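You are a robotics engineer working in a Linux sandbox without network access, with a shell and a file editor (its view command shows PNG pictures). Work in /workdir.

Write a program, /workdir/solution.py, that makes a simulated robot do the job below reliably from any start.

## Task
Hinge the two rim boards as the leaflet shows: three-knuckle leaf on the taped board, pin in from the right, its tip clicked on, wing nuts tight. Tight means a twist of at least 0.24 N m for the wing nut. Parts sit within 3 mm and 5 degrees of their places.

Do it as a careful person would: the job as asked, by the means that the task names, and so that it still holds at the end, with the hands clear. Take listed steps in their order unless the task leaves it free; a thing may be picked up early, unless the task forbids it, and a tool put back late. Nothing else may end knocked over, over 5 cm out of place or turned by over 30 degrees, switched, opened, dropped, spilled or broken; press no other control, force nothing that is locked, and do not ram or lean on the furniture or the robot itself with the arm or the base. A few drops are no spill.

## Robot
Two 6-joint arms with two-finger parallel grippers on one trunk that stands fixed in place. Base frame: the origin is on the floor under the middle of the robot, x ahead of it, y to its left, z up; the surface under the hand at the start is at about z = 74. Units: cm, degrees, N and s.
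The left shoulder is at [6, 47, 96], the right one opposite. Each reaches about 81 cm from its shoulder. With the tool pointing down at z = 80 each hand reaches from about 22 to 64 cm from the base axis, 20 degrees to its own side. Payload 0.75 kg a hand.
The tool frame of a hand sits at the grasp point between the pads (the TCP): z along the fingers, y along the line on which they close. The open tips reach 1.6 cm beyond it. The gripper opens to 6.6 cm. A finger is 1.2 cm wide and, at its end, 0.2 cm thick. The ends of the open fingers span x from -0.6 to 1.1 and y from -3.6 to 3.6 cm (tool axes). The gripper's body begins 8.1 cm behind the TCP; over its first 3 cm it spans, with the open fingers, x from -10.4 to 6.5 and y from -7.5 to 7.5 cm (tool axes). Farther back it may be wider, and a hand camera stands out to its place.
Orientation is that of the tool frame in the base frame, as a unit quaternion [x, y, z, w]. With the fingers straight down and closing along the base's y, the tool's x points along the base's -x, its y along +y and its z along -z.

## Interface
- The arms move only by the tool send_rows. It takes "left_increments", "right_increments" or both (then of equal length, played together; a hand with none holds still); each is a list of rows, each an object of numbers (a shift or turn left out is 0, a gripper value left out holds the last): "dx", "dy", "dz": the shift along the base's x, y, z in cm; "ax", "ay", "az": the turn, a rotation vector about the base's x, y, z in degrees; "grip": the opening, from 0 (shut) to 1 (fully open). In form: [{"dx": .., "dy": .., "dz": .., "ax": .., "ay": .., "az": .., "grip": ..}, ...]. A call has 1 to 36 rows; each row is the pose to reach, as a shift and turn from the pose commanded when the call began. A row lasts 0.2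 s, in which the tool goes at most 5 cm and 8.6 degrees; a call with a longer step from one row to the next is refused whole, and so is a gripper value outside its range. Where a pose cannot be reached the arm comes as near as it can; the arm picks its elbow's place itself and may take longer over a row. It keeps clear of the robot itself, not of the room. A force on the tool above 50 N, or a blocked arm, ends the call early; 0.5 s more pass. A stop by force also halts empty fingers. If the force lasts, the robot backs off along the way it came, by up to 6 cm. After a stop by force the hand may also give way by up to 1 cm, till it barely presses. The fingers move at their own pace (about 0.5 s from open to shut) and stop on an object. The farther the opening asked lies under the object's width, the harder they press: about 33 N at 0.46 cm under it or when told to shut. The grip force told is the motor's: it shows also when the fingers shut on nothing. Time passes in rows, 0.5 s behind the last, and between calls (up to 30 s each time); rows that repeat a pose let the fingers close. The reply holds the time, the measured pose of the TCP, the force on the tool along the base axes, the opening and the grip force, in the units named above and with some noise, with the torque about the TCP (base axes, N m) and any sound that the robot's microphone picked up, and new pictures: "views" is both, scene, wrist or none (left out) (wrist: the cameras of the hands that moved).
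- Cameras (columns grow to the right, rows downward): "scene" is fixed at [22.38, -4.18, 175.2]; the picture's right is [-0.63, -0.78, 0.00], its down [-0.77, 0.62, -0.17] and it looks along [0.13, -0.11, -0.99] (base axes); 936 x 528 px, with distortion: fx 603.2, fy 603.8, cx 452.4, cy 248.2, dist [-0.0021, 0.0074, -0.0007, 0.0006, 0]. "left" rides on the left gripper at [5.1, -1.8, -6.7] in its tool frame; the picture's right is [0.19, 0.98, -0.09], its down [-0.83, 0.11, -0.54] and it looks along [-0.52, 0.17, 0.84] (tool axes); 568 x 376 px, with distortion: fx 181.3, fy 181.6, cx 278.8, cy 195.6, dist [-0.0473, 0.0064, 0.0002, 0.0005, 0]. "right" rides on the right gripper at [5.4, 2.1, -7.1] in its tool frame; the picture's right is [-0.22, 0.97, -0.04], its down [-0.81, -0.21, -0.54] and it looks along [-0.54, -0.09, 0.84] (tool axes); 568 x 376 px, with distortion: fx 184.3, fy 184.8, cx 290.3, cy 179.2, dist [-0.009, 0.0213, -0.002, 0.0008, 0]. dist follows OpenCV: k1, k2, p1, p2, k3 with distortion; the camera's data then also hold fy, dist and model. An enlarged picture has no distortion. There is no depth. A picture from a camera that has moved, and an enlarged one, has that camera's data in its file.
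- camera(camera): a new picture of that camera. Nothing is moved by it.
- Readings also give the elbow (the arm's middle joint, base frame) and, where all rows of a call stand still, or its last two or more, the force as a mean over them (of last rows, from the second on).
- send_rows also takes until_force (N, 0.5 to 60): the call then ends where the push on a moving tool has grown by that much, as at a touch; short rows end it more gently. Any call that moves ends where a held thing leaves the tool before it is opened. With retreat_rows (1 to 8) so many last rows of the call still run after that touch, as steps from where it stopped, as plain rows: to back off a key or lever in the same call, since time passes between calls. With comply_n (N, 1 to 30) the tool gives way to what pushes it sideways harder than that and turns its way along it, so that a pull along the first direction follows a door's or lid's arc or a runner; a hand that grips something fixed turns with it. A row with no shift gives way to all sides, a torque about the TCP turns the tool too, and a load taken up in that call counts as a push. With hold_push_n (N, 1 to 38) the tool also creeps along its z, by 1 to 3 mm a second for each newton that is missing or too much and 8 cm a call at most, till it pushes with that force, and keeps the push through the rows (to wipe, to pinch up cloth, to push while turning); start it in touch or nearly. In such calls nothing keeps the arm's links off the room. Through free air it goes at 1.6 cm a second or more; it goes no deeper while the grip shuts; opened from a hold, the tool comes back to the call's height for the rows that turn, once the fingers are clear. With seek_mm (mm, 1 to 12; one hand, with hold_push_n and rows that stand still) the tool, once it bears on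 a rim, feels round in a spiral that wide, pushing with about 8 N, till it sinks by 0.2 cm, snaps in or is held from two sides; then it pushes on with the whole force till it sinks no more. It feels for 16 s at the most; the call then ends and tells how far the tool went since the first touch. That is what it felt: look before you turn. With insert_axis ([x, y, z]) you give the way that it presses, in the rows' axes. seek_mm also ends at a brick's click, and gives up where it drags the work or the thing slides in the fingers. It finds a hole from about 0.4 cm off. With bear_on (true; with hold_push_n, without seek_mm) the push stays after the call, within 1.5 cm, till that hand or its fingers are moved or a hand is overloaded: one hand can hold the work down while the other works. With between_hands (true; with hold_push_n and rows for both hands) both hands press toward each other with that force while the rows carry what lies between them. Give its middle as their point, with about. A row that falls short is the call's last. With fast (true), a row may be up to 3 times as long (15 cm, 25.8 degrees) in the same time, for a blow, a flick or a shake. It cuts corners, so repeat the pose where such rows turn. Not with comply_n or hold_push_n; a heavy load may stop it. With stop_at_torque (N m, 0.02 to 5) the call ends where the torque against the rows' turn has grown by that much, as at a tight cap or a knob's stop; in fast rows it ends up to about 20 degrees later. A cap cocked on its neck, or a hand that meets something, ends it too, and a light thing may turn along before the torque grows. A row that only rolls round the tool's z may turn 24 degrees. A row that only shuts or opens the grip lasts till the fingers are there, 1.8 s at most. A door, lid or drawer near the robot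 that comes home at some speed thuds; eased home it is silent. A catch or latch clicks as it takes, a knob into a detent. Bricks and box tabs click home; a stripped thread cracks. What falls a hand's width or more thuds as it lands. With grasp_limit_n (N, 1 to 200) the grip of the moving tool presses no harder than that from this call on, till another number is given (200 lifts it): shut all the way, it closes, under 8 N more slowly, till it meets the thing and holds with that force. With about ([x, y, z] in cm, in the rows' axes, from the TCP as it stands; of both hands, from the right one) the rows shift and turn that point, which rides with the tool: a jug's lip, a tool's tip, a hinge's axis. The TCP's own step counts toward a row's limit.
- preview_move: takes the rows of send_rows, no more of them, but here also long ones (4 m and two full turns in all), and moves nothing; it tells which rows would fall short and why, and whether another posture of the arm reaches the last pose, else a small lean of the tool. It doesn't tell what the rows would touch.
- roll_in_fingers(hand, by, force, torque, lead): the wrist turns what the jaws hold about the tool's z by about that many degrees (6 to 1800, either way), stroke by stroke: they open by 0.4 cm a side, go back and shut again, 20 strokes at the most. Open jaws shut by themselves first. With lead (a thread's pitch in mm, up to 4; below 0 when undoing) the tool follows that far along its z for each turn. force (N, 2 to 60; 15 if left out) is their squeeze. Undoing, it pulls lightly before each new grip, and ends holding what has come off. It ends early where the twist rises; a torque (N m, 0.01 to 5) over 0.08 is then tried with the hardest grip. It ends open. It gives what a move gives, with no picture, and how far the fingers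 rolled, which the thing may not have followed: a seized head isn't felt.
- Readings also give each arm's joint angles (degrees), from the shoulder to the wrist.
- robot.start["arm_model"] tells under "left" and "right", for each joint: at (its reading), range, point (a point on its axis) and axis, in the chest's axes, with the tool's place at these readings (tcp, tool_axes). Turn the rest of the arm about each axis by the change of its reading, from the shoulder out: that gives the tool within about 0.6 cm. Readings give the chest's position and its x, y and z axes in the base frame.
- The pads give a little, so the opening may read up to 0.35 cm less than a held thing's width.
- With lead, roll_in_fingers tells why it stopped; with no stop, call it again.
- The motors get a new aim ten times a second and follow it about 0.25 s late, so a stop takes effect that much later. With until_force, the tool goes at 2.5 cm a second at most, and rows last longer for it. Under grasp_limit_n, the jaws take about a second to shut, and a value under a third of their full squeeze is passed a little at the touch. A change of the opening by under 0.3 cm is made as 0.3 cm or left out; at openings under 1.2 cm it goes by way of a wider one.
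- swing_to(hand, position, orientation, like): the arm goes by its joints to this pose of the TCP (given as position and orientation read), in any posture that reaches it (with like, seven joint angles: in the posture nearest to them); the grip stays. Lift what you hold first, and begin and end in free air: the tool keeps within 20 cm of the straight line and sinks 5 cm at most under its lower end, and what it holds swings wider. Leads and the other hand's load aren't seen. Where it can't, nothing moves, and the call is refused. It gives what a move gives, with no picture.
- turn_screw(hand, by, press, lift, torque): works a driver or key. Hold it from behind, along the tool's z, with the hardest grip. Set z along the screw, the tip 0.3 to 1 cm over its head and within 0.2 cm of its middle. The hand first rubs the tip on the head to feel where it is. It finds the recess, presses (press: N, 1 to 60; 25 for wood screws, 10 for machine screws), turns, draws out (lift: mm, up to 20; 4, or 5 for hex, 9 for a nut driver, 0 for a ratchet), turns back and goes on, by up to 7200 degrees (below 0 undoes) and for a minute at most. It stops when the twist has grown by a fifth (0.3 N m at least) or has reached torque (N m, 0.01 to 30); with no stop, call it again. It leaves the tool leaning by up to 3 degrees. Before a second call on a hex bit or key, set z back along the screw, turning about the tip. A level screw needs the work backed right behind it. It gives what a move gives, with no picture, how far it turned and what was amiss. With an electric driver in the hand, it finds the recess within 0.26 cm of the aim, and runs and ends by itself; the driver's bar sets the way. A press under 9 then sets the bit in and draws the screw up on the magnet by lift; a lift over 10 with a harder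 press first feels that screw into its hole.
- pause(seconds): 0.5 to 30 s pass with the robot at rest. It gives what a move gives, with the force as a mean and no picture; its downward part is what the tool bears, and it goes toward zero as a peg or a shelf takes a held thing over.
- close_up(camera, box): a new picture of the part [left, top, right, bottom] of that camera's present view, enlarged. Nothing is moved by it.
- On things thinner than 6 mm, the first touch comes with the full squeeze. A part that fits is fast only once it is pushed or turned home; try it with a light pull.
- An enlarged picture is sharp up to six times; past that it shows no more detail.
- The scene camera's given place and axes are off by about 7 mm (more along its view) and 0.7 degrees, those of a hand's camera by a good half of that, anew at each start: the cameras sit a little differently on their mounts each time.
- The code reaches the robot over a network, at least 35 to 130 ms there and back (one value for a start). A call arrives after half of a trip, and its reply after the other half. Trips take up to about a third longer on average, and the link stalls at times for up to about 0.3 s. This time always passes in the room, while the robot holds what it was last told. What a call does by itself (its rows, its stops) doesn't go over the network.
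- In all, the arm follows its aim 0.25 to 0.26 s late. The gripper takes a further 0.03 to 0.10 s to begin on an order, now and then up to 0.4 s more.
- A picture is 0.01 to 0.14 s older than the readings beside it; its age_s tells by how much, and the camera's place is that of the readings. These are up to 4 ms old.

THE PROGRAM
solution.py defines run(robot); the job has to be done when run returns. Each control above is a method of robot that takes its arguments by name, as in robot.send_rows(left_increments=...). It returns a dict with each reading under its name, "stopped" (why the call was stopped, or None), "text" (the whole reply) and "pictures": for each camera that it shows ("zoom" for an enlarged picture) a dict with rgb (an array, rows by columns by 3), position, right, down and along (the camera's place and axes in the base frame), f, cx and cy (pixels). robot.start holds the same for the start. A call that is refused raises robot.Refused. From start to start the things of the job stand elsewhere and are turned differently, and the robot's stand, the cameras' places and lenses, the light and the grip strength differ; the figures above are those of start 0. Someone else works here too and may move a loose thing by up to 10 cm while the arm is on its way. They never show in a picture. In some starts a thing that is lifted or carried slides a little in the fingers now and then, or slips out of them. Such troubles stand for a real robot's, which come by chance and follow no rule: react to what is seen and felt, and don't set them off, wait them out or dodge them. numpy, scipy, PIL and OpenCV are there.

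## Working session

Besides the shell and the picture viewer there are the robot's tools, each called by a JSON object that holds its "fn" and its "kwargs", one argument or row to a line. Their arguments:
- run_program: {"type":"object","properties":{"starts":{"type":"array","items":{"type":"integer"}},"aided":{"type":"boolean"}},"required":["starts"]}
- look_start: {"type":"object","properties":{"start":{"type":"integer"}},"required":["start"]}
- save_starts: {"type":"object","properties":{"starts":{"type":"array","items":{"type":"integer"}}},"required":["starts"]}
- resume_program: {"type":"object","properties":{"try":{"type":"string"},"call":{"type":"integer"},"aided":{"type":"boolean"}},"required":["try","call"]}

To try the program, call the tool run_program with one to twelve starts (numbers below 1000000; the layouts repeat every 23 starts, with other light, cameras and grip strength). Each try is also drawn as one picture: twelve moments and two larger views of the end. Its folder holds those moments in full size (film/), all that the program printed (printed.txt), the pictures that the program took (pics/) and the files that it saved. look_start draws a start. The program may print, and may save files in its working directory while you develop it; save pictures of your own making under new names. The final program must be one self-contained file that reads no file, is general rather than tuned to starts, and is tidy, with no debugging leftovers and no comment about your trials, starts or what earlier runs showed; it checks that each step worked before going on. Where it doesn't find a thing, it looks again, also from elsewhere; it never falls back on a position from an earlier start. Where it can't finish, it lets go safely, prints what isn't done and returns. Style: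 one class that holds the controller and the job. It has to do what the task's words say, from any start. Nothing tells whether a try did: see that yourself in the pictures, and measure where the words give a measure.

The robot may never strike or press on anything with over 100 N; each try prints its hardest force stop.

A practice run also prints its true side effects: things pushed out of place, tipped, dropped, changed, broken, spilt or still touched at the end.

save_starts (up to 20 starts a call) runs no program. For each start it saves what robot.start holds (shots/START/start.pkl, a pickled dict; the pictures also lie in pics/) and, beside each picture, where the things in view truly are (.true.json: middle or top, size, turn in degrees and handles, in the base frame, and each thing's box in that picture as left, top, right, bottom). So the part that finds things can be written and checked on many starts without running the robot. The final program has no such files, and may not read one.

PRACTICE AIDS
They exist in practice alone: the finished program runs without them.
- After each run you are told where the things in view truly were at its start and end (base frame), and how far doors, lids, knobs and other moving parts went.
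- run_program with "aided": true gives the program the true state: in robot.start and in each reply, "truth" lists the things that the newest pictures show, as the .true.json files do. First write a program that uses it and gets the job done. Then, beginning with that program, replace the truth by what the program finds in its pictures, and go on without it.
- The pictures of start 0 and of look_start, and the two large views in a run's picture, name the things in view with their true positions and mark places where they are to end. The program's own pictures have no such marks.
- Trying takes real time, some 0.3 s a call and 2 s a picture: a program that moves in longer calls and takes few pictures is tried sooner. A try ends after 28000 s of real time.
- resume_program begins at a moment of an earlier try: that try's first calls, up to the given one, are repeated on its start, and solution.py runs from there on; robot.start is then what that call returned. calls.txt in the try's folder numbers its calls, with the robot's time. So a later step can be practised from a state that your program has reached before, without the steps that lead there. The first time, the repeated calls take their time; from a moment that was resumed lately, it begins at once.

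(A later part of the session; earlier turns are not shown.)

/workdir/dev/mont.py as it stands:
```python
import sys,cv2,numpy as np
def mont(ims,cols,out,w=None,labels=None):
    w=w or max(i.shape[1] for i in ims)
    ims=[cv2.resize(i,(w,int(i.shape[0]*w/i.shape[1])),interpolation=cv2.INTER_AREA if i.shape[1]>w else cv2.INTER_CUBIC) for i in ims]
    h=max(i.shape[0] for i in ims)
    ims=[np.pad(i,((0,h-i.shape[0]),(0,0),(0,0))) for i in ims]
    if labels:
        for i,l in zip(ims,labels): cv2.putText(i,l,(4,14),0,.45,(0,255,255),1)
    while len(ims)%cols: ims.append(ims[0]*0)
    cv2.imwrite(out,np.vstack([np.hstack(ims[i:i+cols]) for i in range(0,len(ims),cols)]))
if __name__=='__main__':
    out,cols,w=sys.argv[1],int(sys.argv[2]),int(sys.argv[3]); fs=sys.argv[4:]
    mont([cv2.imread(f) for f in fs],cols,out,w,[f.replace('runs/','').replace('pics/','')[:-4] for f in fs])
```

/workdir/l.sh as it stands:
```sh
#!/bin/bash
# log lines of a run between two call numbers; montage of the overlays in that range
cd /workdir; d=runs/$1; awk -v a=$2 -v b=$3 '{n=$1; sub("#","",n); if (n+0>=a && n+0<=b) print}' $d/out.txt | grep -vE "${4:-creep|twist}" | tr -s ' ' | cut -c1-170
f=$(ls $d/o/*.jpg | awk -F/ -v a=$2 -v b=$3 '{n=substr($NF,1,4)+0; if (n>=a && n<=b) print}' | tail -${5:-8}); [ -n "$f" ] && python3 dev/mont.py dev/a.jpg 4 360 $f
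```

```bash
cd /workdir && d=runs/054_start174; ./l.sh 054_start174 225 256 "creep|twist|squeeze|at grip|at drop" 1 | cut -c1-120 | tail -9; awk '{n=$1; sub("#","",n); if (n+0>=256 && n+0<=330) print}' $d/out.txt | grep creep | tr -s ' ' | awk 'NR%4==0' | sed 's/ creep//' | cut -c1-50 | tr '\n' '|'; python3 dev/mont.py dev/a.jpg 4 360 $(ls $d/o/*.jpg | awk -F/ '{n=substr($NF,1,4)+0; if (n>=225 && n<=368) print}' | tail -7) $d/o/0393*
```

```text
#233 load pin 1.26 0.991 [-0. -0.03 -0.01 0.03 0. -0.01]
#235 load pin 1.26 0.995 [-0. -0.02 -0.01 0.04 0.13 -0.09]
#237 locate leaf3 [ 0.09 -0.04 -0.01 -0.12 0.12 1.19] 0.926
#240 locate board [-0.11 0.05 -0.04 -0.11 0.03 0.14] 0.929
#243 pin check 0.767 [ 0.29 -0.1 0.04 0.11 -0.03 -0.14] [-0.01 -0. 0.03 1.7 -0.24 0.8 ]
#248 pin check 0.752 [ 0.29 -0.1 0.04 0.11 -0.03 -0.14] [-0.01 -0.01 0.01 -0.05 -0.01 -0.05]
#259 1.169 [ 0.06 -0.01 0.03] 0.03|#263 0.893 [-0.06 0.01 0.03] 0.0|#267 0.826 [ 0.03 -0. 0.05] 0.106|#271 0.81 [-0.03 0. 0.06] 0.435|#275 0.796 [-0.05 0.01 0.11] 0.645|#278 0.805 [-0.09 0.01 0.1 ] 0.3|#282 0.382 [ 0.45 -0.06 0.63] 0.654|#285 1.717 [ 0.27 -0.04 0.9 ] 0.03|#289 1.845 [ 0.09 -0.01 0.7 ] 0.27|#293 1.704 [-0.12 0.02 0.37] 0.51|#297 1.495 [ 0.09 -0.01 0.08] 0.579|#301 1.178 [-0.2 0.03 -0.35] 0.192|#305 0.787 [ 0.04 -0.01 -0.45] 0.0|#309 0.456 [-0.09 0.01 -0.55] 0.0|#313 0.148 [-0.19 0.03 -0.37] 0.0|#316 8.217 [-0.22 0.03 -0.55] 0.0|#320 7.981 [ 0.35 -0.05 0.17] 0.026|#324 7.644 [ 0.02 -0. 0.12] 0.03|#328 7.218 [ 0.02 -0. 0.1 ] 0.021|
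```

View /workdir/dev/a.jpg

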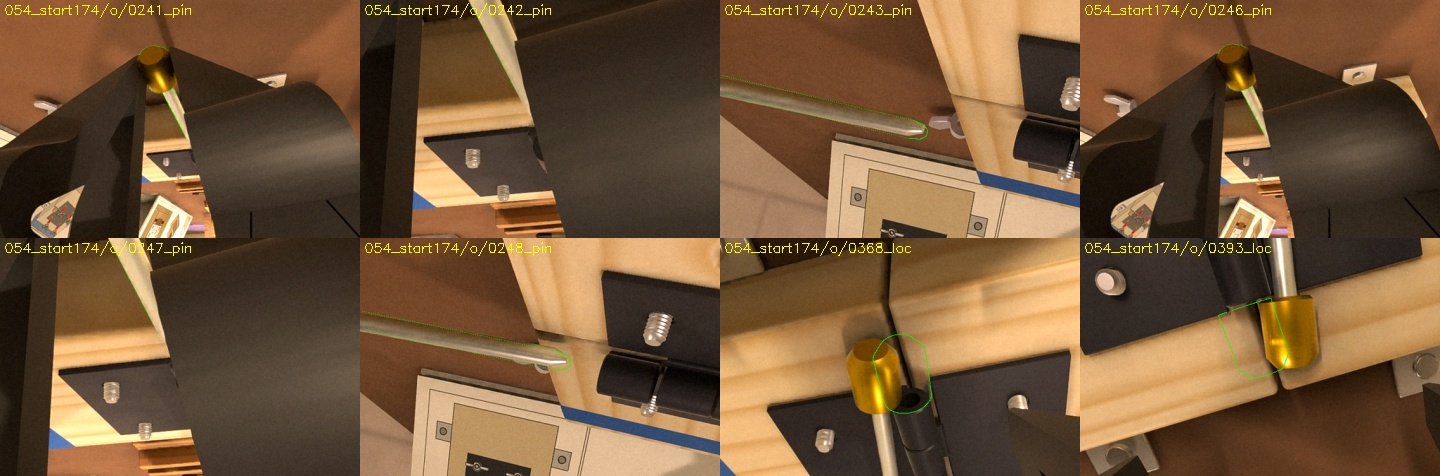

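```bash
cd /workdir && d=runs/054_start174; awk '{n=$1; sub("#","",n); if (n+0>=275 && n+0<=286) print}' $d/out.txt | grep creep | tr -s ' ' | sed 's/ creep//' | cut -c1-50 | tr '\n' '|'; echo; awk '$1>=262 && $1<=286 && $2==-1 && $1%2==0 {printf "%d F %.0f %.0f %.0f|",$1,$15,$16,$17}' $d/lags.txt; echo; sed -n '/def watch_pin/,$p' src/55_locate.py | grep -v DEV; grep -c "pin start failed" runs/04[59]*/out.txt runs/054*/out.txt | grep -v ":0"
```

```text
#275 0.796 [-0.05 0.01 0.11] 0.645|#276 0.793 [-0.06 0.01 0.1 ] 0.671|#277 0.795 [-0.09 0.01 0.1 ] 0.821|#277 0.805 [-0.09 0.01 0.1 ] 0.0|#278 0.805 [-0.09 0.01 0.1 ] 0.3|#279 0.801 [-0.1 0.01 0.12] 0.591|#280 0.725 [ 0.2 -0.03 0.3 ] 0.74|#281 0.667 [ 0.35 -0.05 0.42] 0.924|#282 0.382 [ 0.45 -0.06 0.63] 0.654|#283 0.077 [ 0.4 -0.06 0.67] 0.343|#284 0.024 [ 0.43 -0.06 0.7 ] 0.333|#284 1.576 [ 0.43 -0.06 0.95] 0.0|#285 1.717 [ 0.27 -0.04 0.9 ] 0.03|#286 1.755 [ 0.32 -0.05 0.93] 0.06|
262 F -8 -6 1|264 F -3 -2 2|266 F -5 -4 1|268 F -8 -8 2|270 F -8 -10 1|272 F -8 -10 1|274 F -10 -14 2|276 F -11 -16 2|278 F -3 -9 1|280 F 6 5 -1|282 F 8 7 -2|284 F 8 7 -1|286 F 0 0 -4|
    def watch_pin(self, arm, end):
        """Bring the other hand's camera beside the held pin, whose own hand sees little of its point.

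        Gives the correction that makes this camera agree about the end of the hinge, or None.
        """
        helper, spot = self.other(arm), apply(end, (0, 0, -3))
        poses, costs, rays = self.viewpoints(helper, spot + UP, (13, 18, 25))
        centres, radii = arm_balls(arm.shoulder, self.joints(arm))
        hand = apply(poses, np.vstack(hand_points(OPEN)))
        costs[(norm(hand[:, :, None] - centres, axis=3) - radii).min(axis=(1, 2)) < 5] = np.inf
        lengths = norm(rays, axis=1)
        costs += (6 * rays[:, 2] + 3 * np.abs(rays @ end[:3, 2])) / lengths + lengths / 12
        if np.isinf(costs.min()) or not self.travel(helper, poses[costs.argmin()], grip=OPEN):
            return None
        board = self.locate_board(helper, (self.board[:3, 3], 6), spread=[0.3] * 3 + [1] * 3)
        return shift(*(end - self.axis_end(self.fitted[0].pose, -1))[:3, 3]) @ self.board @ inv(board)

    def check_pin(self, arm, correction):
        """Measure how the held pin points, with the cameras of both hands."""
        pose, shape = self.load_pose(arm), self.shapes["pin"]
        spot = apply(pose, (0, 0, PIN_LENGTH * self.size - 1))
        views = [self.photo(arm, self.middle("pin", pose), 6.5), self.photo(arm, spot, 3.5),
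                 self.photo(self.other(arm), spot, 3.5)]
        views[2].pose = correction @ views[2].pose
        guesses = [nudged(pose, np.r_[0, 0, 0, dip * self.tool(arm)[:3, 1]]) for dip in range(-9, 10)]
        seen, _, support = max((self.refit(views, shape, guess, [0.05] * 3 + [2] * 3) for guess in guesses),
                               key=lambda fit: fit[2])
        if support > 0.5:
            arm.load.hold = inv(self.tool(arm)) @ seen

    def locate_nut(self, arm, nut):
        """Find how a nut on its stud is turned; gives its height over the boards, if it is there."""
        guesses = [nut.pose @ turn(z=yaw) for yaw in range(0, 180, 15)]
        pose, support = self.locate(arm, nut, [(self.middle("nut", nut.pose), 2.6)],
                                    (0.15, 0.15, 0.2, 2, 2, 10), guesses)
        if support < 0.4 or norm((pose - nut.pose)[:2, 3]) > 0.5 or angle(pose[:3, 2], UP) > 10:
            return None
        nut.pose = shift(*pose[:2, 3], nut.pose[2, 3]) @ turn(z=heading(pose[:, 0]))
        return pose[2, 3] - self.board[2, 3]
runs/045_start120/out.txt:1
runs/054_start174/out.txt:1
```

```bash
cd /workdir; wc -l src/*; cat go.sh; cat s.sh; cat l.sh; cat mk.sh; ls runs | tail -15
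```

```text
    65 src/10_geom.py
    62 src/15_kin.py
   203 src/20_shapes.py
   239 src/30_vision.py
   425 src/40_base.py
   244 src/50_find.py
    95 src/55_locate.py
    95 src/60_plan.py
   203 src/70_handle.py
   364 src/80_fit.py
    41 src/90_job.py
  2036 total
#!/bin/bash
cd /workdir; if [ -n "$1" ]; then grep "CHECKPOINT $2 " runs/$1/out.txt; echo "def run(robot): go(robot,'$1/ck_$2.pkl')" | ./mk.sh; else echo "def run(robot): go(robot)" | ./mk.sh; fi
#!/bin/bash
# anomalies of the last N runs
cd /workdir; for d in $(ls -d runs/* | tail -${1:-1}); do echo "== $d"; grep -E "GHOST|LOST|FAILED|UNLOAD|Stopped|Error|REFUSED|plan .* inf|END|force|blocked|out of reach|could not|SURVEY|ends|heard|NOTE p|RAKE|SETTLE" $d/out.txt | sed -E 's/; the commanded pose is now the measured one//; s/SURVEY .*/SURVEY/; s/stopped in row [0-9]+ //; s/: the force on the tool passed its limit at//; s/ \(the readings.*//; s/plan (\w+) inf.*/inf \1/' | sed -E "s/(RAKE) ([0-9.inf]+).*/\1 \2/; s/ hand out of reach.*row [0-9]+: / OOR /" | tr -s ' ' | cut -c1-110 | tr '\n' '|' | cut -c1-${2:-700}; echo; done
#!/bin/bash
# log lines of a run between two call numbers; montage of the overlays in that range
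cd /workdir; d=runs/$1; awk -v a=$2 -v b=$3 '{n=$1; sub("#","",n); if (n+0>=a && n+0<=b) print}' $d/out.txt | grep -vE "${4:-creep|twist}" | tr -s ' ' | cut -c1-170
f=$(ls $d/o/*.jpg | awk -F/ -v a=$2 -v b=$3 '{n=substr($NF,1,4)+0; if (n>=a && n<=b) print}' | tail -${5:-8}); [ -n "$f" ] && python3 dev/mont.py dev/a.jpg 4 360 $f
#!/bin/bash
# development build: sources + wrapper + experiment read from stdin
cd /workdir; cat src/*.py dev/wrap.py - > solution.py; python3 -m py_compile solution.py
049_start156
050_start144
051_start144
052_start144
053_start148
054_start152
054_start153
054_start154
054_start155
054_start157
054_start159
054_start160
054_start163
054_start167
054_start174
```

```bash
cd /workdir; cat src/80_fit.py
```

```text
    # ------------------------------------------------------------ the leaves

    def offer_leaf(self, arm, place, rest):
        """Lower the held leaf over its two studs; True if both have entered their holes."""
        top = STUD_HEIGHT * self.size
        holes = self.size * box([STUD_X], (-STUD_Y, STUD_Y), [0])
        board = self.locate_board(arm)
        goal = board @ place @ inv(arm.load.hold)
        point = apply(arm.load.hold, holes.mean(axis=0))
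        self.lower(arm, shift(z=top) @ goal, point, 0.055, 0.3)
        self.creep(arm, apply(goal, point) + rest * UP, point, -UP, top)
        if self.check_load(arm):
            if apply(inv(board) @ self.load_pose(arm), holes)[:, 2].max() < top - 0.2:
                return True
        self.rise(arm, 2)
        return False

    def fit_leaf(self, kind):
        """The two-knuckle leaf is let go above its seat, where the fingers meet the other one."""
        place, rest = (turn(), 0.1) if kind == "leaf3" else (turn(z=180), 0.5 * self.size)
        seat = self.board @ place
        arm = self.deliver(kind, [shift(z=rest + 0.1) @ seat], (3.1 - rest) * UP,
                           lambda arm: self.offer_leaf(arm, place, rest),
                           lambda arm, grip: 1.5 * (grip[0, 0] > 0.5))
        leaf = self.let_go(arm, 0.6)
        self.rise(arm)
        self.grip(arm, OPEN)
        leaf.pose, support = self.locate(arm, leaf, [(self.middle(kind, seat), 6)],
                                         (0.15, 0.15, 0.15, 3, 3, 2), [seat, leaf.pose])
        if support > 0.45 and norm(gap(seat, leaf.pose) / [0.5, 0.5, 0.35, 4, 4, 4]) < 1:
            self.fitted.append(leaf)
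            return True
        self.loose.insert(0, leaf)
        return False

    # ------------------------------------------------------------ the pin and its tip

    def offer_pin(self, arm):
        """Feed the held pin into the knuckles; it is drawn back if it does not get half way."""
        length = PIN_LENGTH * self.size
        end = self.sight_hinge(arm, -1)
        mouth, way = end[:3, 3], end[:3, 2]
        correction = self.watch_pin(arm, end)
        for leads in ((2.4, 1.2), (0.9,)):
            if correction is not None:
                self.check_pin(arm, correction)
            goal, point = self.aligned(arm, end), apply(arm.load.hold, (0, 0, length))
            for lead in leads:
                self.glide(arm, shift(*-(length + lead) * way) @ goal, 0.1)
        self.park(self.other(arm))
        if any(self.start_pin(arm, mouth + lift * UP, point, way) for lift in (0, 0.25, -0.25)):
            for aside in ((0, 0), (0, 0.1), (0, -0.1), (0.12, 0), (-0.12, 0)):
                short = self.creep(arm, apply(end, (*aside, length)), point, way, 4, 0.35, 1.3)
                log('pin short', short)  # DEV
                if short < 5 or not self.holding(arm):
                    return True
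                self.creep(arm, mouth + (length - short - 0.6) * way, point, -way, 1, 0.3, 2)
            self.creep(arm, mouth, point, -way, 1, 0.4, 2.5)
        self.glide(arm, shift(*-(length + 2.4) * way) @ goal, 0.1)
        return False

    def start_pin(self, arm, mouth, point, way):
        """Ease the pin's point into the first knuckle, or else back to just before it."""
        if self.creep(arm, mouth + way, point, way, give=0.8) < 0.4:
            return True
        log('NOTE pin start failed')  # DEV
        self.creep(arm, mouth - 0.6 * way, point, -way, 1, 0.3, 2.5)
        return False

    def fit_pin(self):
        """Put the pin in from the right, and push its head home with the fingers if need be."""
        seat = self.axis_end(self.board, -1)
        away = UP - (PIN_LENGTH * self.size + 2.4) * seat[:3, 2]
        arm = self.deliver("pin", [shift(z=-0.3) @ seat], away, self.offer_pin, lambda arm, grip:
                           6 * (arm is self.left) + 2 * (grip[2, 0] > 0) + 2 * abs(grip[2, 2] - 0.4))
        pin = self.let_go(arm, 0.6)
        self.rise(arm)
        self.grip(arm, OPEN)
        for _ in range(4):
            if not self.locate_cap(arm, pin):
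                break
            log('standoff', self.standoff(pin))  # DEV
            if self.standoff(pin) < 0.4:
                self.fitted.append(pin)
                return True
            arm = self.right
            self.park(self.left)
            self.bear_on(arm, pin, 1.3)
            self.withdraw(arm)
        self.loose.insert(0, pin)
        return False

    def offer_tip(self, arm):
        """Slip the held tip over the pin's point; a free right hand backs the pin's head."""
        if arm is self.left and self.right.bearing is None:
            self.bear_on(self.right, self.fitted[2])
        end = self.sight_hinge(arm, 1)
        mouth, way = end[:3, 3], end[:3, 2]
        goal = self.aligned(arm, end)
        for lead in (3.2, 2.2):
            self.glide(arm, shift(*-lead * way) @ goal, 0.1)
        short = self.creep(arm, mouth - 0.1 * way, arm.load.hold[:3, 3], way, give=0.9)
        log('tip short', short)  # DEV
        if short < 0.8 * self.size and self.width(arm) > 0.12:
            return True
        self.glide(arm, shift(*-3.2 * way) @ goal, 0.1)
        return False

    def bear_on(self, arm, part, give=0.55):
        """Bring the shut fingers up against the outer end of the pin's head or of its tip."""
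        poses, costs = push_poses()
        end = self.cap_seat(part) @ shift(z=-CAP_LENGTH * self.size)
        ready = end @ shift(z=-0.8) @ poses
        own_side = arm.side * apply(inv(self.board) @ ready, hand_points(0)[1])[..., 1]
        self.chart(without=part)
        costs = costs + self.pose_costs(arm, shift(z=-0.2) @ end @ poses, 0, 3 * UP - 0.8 * end[:3, 2], 1.5)
        costs[own_side.min(axis=1) < 2] = np.inf
        if np.isinf(costs.min()):
            raise RuntimeError(f"the {arm.name} hand does not reach the end of the pin")
        push = poses[costs.argmin()]
        log('bear', arm.name, costs.min(), inv(push)[:3, 3], inv(push)[:3, 2])  # DEV
        self.chart()
        self.travel(arm, shift(z=3) @ ready[costs.argmin()], grip=OPEN)
        lead = 0.7 if self.locate_cap(arm, part) else 2.2
        x, y, out = apply(inv(end) @ part.pose, (0, 0, -CAP_LENGTH * self.size))
        arm.bearing = inv(push)[:3, 3]
        self.grip(arm, 0)
        self.lower(arm, end @ shift(x, y, out - lead) @ push, arm.bearing, 0.1)
        short = self.creep(arm, apply(end, (x, y, 0.15)), arm.bearing, end[:3, 2], give=give)
        part.pose = self.cap_seat(part) @ shift(z=min(0, 0.15 - short))

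    def withdraw(self, arm):
        """Take a hand that bears on an end of the pin away from it."""
        if arm.bearing is not None:
            arm.bearing = None
            self.glide(arm, shift(*0.6 * arm.side * self.board[:3, 1]) @ self.tool(arm), 0.1)
            self.rise(arm)
            self.grip(arm, OPEN)

    def leave_pin(self):
        """Take the hands off the pin; the right one first takes up the pin's play."""
        arm, way = self.right, self.board[:3, 1]
        self.withdraw(self.left)
        if arm.bearing is not None:
            self.creep(arm, apply(self.tool(arm), arm.bearing) + 0.6 * way, arm.bearing, way)
        self.withdraw(arm)

    def snapped(self):
        """Whether the tip has been heard to snap on, and not to pop off since."""
        return self.heard.rfind("snap") > self.heard.rfind("pop")

    def squeeze(self):
        """Press head and tip together between the hands, ever harder, until they snap.

        Friction in shoulder and elbow reads as a large force, so these are eased while the wrists
        go on pressing. The left hand also rocks the tip, to free it where it sits askew.
        """
        across = self.board[:3, 1]
        ways = np.array([-arm.side * across for arm in self.arms])
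        for arm in self.arms:
            self.take_aim(arm)
        slopes = [jacobian(arm.shoulder, self.joints(arm) + arm.errors[:6], arm.bearing)[:3]
                  for arm in self.arms]
        gains = np.degrees(slopes) / 100 / STIFFNESS

        def places():
            return np.array([apply(self.tool(arm), arm.bearing) for arm in self.arms])

        def command(aims, rows):
            return self.play([(arm, np.linspace(arm.aim, aim, rows + 1)[1:])
                              for arm, aim in zip(self.arms, aims)])

        start, slack, pushes = places(), [arm.aim for arm in self.arms], np.zeros(2)
        for step in range(32):
            drift = places() - start
            log('squeeze', pushes.round(), *drift @ self.board[:3, :3], *[(np.array(self.state[h + '_force']) @ self.board[:3, :3]).round() for h in HANDS])  # DEV
            drift -= np.outer(drift @ across, across)
            if self.snapped() or norm(drift, axis=1).max() > 0.6:
                break
            lags = np.array([np.abs(arm.aim - self.joints(arm)).max() for arm in self.arms])
            more = np.min([3 * (MOST_LAG - lags), 32 - pushes, pushes[::-1] + 10 - pushes], axis=0)
            pushes += more.clip(-2, 2)
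            forces = more.clip(-2, 2)[:, None] * ways - 8 * drift
            forces[0] += 4 * (step > 10) * (self.board @ turn(y=60 * step))[:3, 2]
            aims = []
            for arm, force, gain in zip(self.arms, forces, gains):
                read = np.array(self.state[arm.name + "_force"])
                relief = read * max(0, 1 - 37 / norm(read))
                aims.append(arm.aim + force @ gain + relief @ gain * [0, 1, 1, 0, 0, 0])
            if not command(aims, 2):
                return
        command(slack, 10)

    def fit_tip(self):
        seat, pin = self.axis_end(self.board, 1), self.fitted[2]
        arm = self.deliver("tip", [shift(z=-0.25) @ seat], UP - 3.2 * seat[:3, 2], self.offer_tip,
                           lambda arm, grip: 6 if arm is self.right else 30 * max(0, 0.45 - grip[2, 2]))
        if arm is self.left:
            arm.bearing = arm.load.hold[:3, 3]
            self.squeeze()
            arm.bearing = None
        tip = self.let_go(arm, 0.6)
        self.rise(arm)
        self.grip(arm, OPEN)
        self.leave_pin()
        self.fitted.append(tip)
        home = self.snapped()
        for _ in range(10):
            if home or not self.locate_cap(arm, tip):
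                break
            arm = self.left
            self.park(self.right)
            self.bear_on(self.left, tip)
            self.bear_on(self.right, pin)
            self.squeeze()
            self.leave_pin()
            home = self.snapped()
            if not home and self.locate_cap(self.left, tip) and self.locate_cap(self.right, pin):
                log('ends', self.standoff(tip) + self.standoff(pin))  # DEV
                home = self.standoff(tip) + self.standoff(pin) < 0.15
        if not home:
            self.loose.insert(0, self.fitted.pop())
        return home

    def settle_pin(self):
        """True if the pin's head is seen to lie against the knuckles; if not, push it there."""
        arm, pin = self.right, self.fitted[2]
        if self.look_at(arm, pin.pose[:3, 3], 5):
            end = self.sight_hinge(arm, -1)
            self.locate_cap(arm, pin); log('SETTLE', (inv(end) @ pin.pose)[2, 3])  # DEV
            if self.locate_cap(arm, pin) and (inv(end) @ pin.pose)[2, 3] > -0.17:
                return True
        self.bear_on(arm, pin)
        self.withdraw(arm)
        return False

    # ------------------------------------------------------------ the wing nuts

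    def offer_nut(self, arm, stud):
        """Set the held nut on a stud and start its thread; True if it then bears a pull.

        The hand turns about the line from its wrist to the nut, so the arm's big joints rest.
        """
        top = self.locate_board(arm, (apply(self.board, stud), 2.5)) @ shift(*stud)
        point, goal = arm.load.hold[:3, 3], self.aligned(arm, top)
        line = (point + HAND * UP) / norm(point + HAND * UP)
        sweep = min(400 / np.clip(angle(goal[:3, 2], -UP), 10, 25),
                    2 * (175 - abs(self.solve(arm, goal)[5])))

        def swivel(degrees):
            return shift(*point) @ turn(*degrees * line) @ shift(*-point)

        self.lower(arm, goal @ swivel(-sweep / 2), point, 0.055, 0.4)
        log('nut on', (self.load_pose(arm) - top)[:3, 3], self.state[arm.name + '_force'])  # DEV
        self.take_aim(arm)
        start = forward(arm.shoulder, arm.aim)
        self.play([(arm, [inverse(arm.shoulder, start @ swivel(by)) for by in np.linspace(0, sweep, 12)])])
        rest = apply(self.tool(arm), point)
        self.follow(arm, [self.joints(arm) - 0.7 * SHOULDER], 0.1)
        log('nut pull', sweep, rest - top[:3, 3], apply(self.tool(arm), point)[2] - rest[2], self.state[arm.name + '_force'])  # DEV
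        if not self.holding(arm) or apply(self.tool(arm), point)[2] < rest[2] + 0.17:
            self.follow(arm, [self.joints(arm)])
            return True
        self.rise(arm, 1.5)
        return False

    def fork_for(self, nut):
        """The arm that comes most upright over a nut, and its tool's pose about the nut's seat."""
        for tilt, arm in product(range(0, 37, 2), sorted(self.arms, key=lambda arm: arm.parked)):
            height = 1.05 * self.size + 0.009 * tilt
            pose = pointing(height * UP, heading(nut.pose[:3, 3] - arm.shoulder), tilt) @ shift(z=-1.07)
            poses = np.array([shift(*nut.pose[:3, 3] + lift * UP) @ pose for lift in (-1, 2)])
            if joint_room(inverse(arm.shoulder, poses) - arm.errors[:6]).min() > 4 + 4 * arm.parked:
                log('fork', arm.name, tilt)  # DEV
                return arm, pose
        raise RuntimeError("a wing nut is out of reach for turning")

    def roll(self, arm, to, rate=22, **options):
        """Turn the wrist alone, by at most rate degrees a row; False if it meets resistance."""
        for _ in range(4):
            self.take_aim(arm)
            by = to - arm.aim[5]
            path = list(np.linspace(arm.aim, arm.aim + by * ROLL, int(abs(by) / rate) + 2)[1:])
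            if self.play([(arm, path + path[-1:])], **options):
                return True
            if "left the tool" not in self.state["text"]:
                break
        return False

    def twist(self, arm):
        """Pinch the nut's hub and turn the wrist on in small steps; gives the twist that it withstood."""
        self.grip(arm, 0)
        torques, most = [0.0], 0.0
        for _ in range(24):
            if most > TIGHT or arm.aim is None or arm.aim[5] > JOINT_HIGH[5]:
                break
            self.roll(arm, arm.aim[5] + 1.6 * (torques[-1] < TIGHT))
            torques.append(-self.tool(arm)[:3, 2] @ self.state[arm.name + "_torque"])
            log('  twist', self.joints(arm)[5], self.width(arm), torques[-1])  # DEV
            most = max(most, np.mean(torques[-2:]))
        self.grip(arm, FORK_WIDE * self.size)
        return most

    def drive_nut(self, nut):
        """Run a started nut down by half turns, with the fingers astride it; True when tight."""
        arm, pose = self.fork_for(nut)
        seated, bias = self.board[2, 3] + PLATE * self.size, np.zeros(3)
        wide, snug = FORK_WIDE * self.size, FORK_SNUG * self.size

        def move(*lifts):
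            spots = [nut.pose[:3, 3] + lift * UP for lift in lifts]
            route = np.array([self.solve(arm, shift(*spot + bias) @ pose) for spot in spots])
            route[:, 5] = self.joints(arm)[5]
            self.follow(arm, route, 0.15, grip=wide)
            return spots[-1] + (pose - self.tool(arm))[:3, 3]

        self.park(self.other(arm))
        self.travel(arm, shift(*nut.pose[:3, 3] + 2.4 * UP) @ pose, grip=OPEN)
        smooth, firm = False, 0
        for stroke in range(40):
            if (not smooth or stroke % 4 == 1) and self.locate_nut(arm, nut) is None:
                self.grip(arm, OPEN)
                if self.locate_nut(arm, nut) is None:
                    return False
            wings = self.joints(arm)[5] + heading(nut.pose[:3, 1] @ self.tool(arm)[:3, :3])
            start = wrapped(wings + 75, 180) - 75
            free = (nut.pose[2, 3] - seated - 0.17) / PITCH * 360 > 158 - start - FORK_PLAY
            self.roll(arm, start, grip=wide)
            miss = move(1.4, 1, 0.6, 0.3, 0 if free else -0.25)
            smooth, torque = miss[2] > -0.45, 0
            if smooth:
                bias = (bias + 0.6 * miss).clip(-0.3, 0.3)
                smooth = self.roll(arm, 158, 15 if free else 3, stop_at_torque=0.25, grip=snug)
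                torque, smooth = 0 if smooth else self.twist(arm), smooth and free
                turned = max(0, self.joints(arm)[5] - start - FORK_PLAY)
                log('stroke', stroke, smooth, round(start), round(turned), miss, nut.pose[2, 3] - seated, torque)  # DEV
                nut.pose = nut.pose @ turn(z=-turned)
                nut.pose[2, 3] = max(seated, nut.pose[2, 3] - PITCH * turned / 360)
                self.roll(arm, start + turned, grip=wide)
            move(0.7, 1.4, 2)
            firm += torque > FIRM
            if torque > TIGHT or torque > FIRM and firm > 2:
                height = self.locate_nut(arm, nut)
                log('tight at', height, torque)  # DEV
                if height is not None and height < PLATE * self.size + 0.3:
                    return True
        raise RuntimeError("a wing nut does not run down its stud")

    def fit_nut(self, x, y):
        stud = self.size * np.array([x, y, STUD_HEIGHT])
        seats = [self.board @ shift(*stud) @ turn(z=yaw) for yaw in range(0, 360, 15)]
        arm = self.deliver("nut", seats, 2 * UP, lambda arm: self.offer_nut(arm, stud),
                           lambda arm, grip: np.interp(angle(grip[:3, 2], -UP), (20, 41), (0, 4), right=np.inf))
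        nut = self.let_go(arm)
        nut.pose = shift(*apply(self.board, stud)) @ turn(z=heading(nut.pose[:, 0]))
        self.rise(arm)
        self.fitted.append(nut)
        self.chart()
        if self.drive_nut(nut):
            return True
        self.fitted.pop()
        self.survey()
        return False
```

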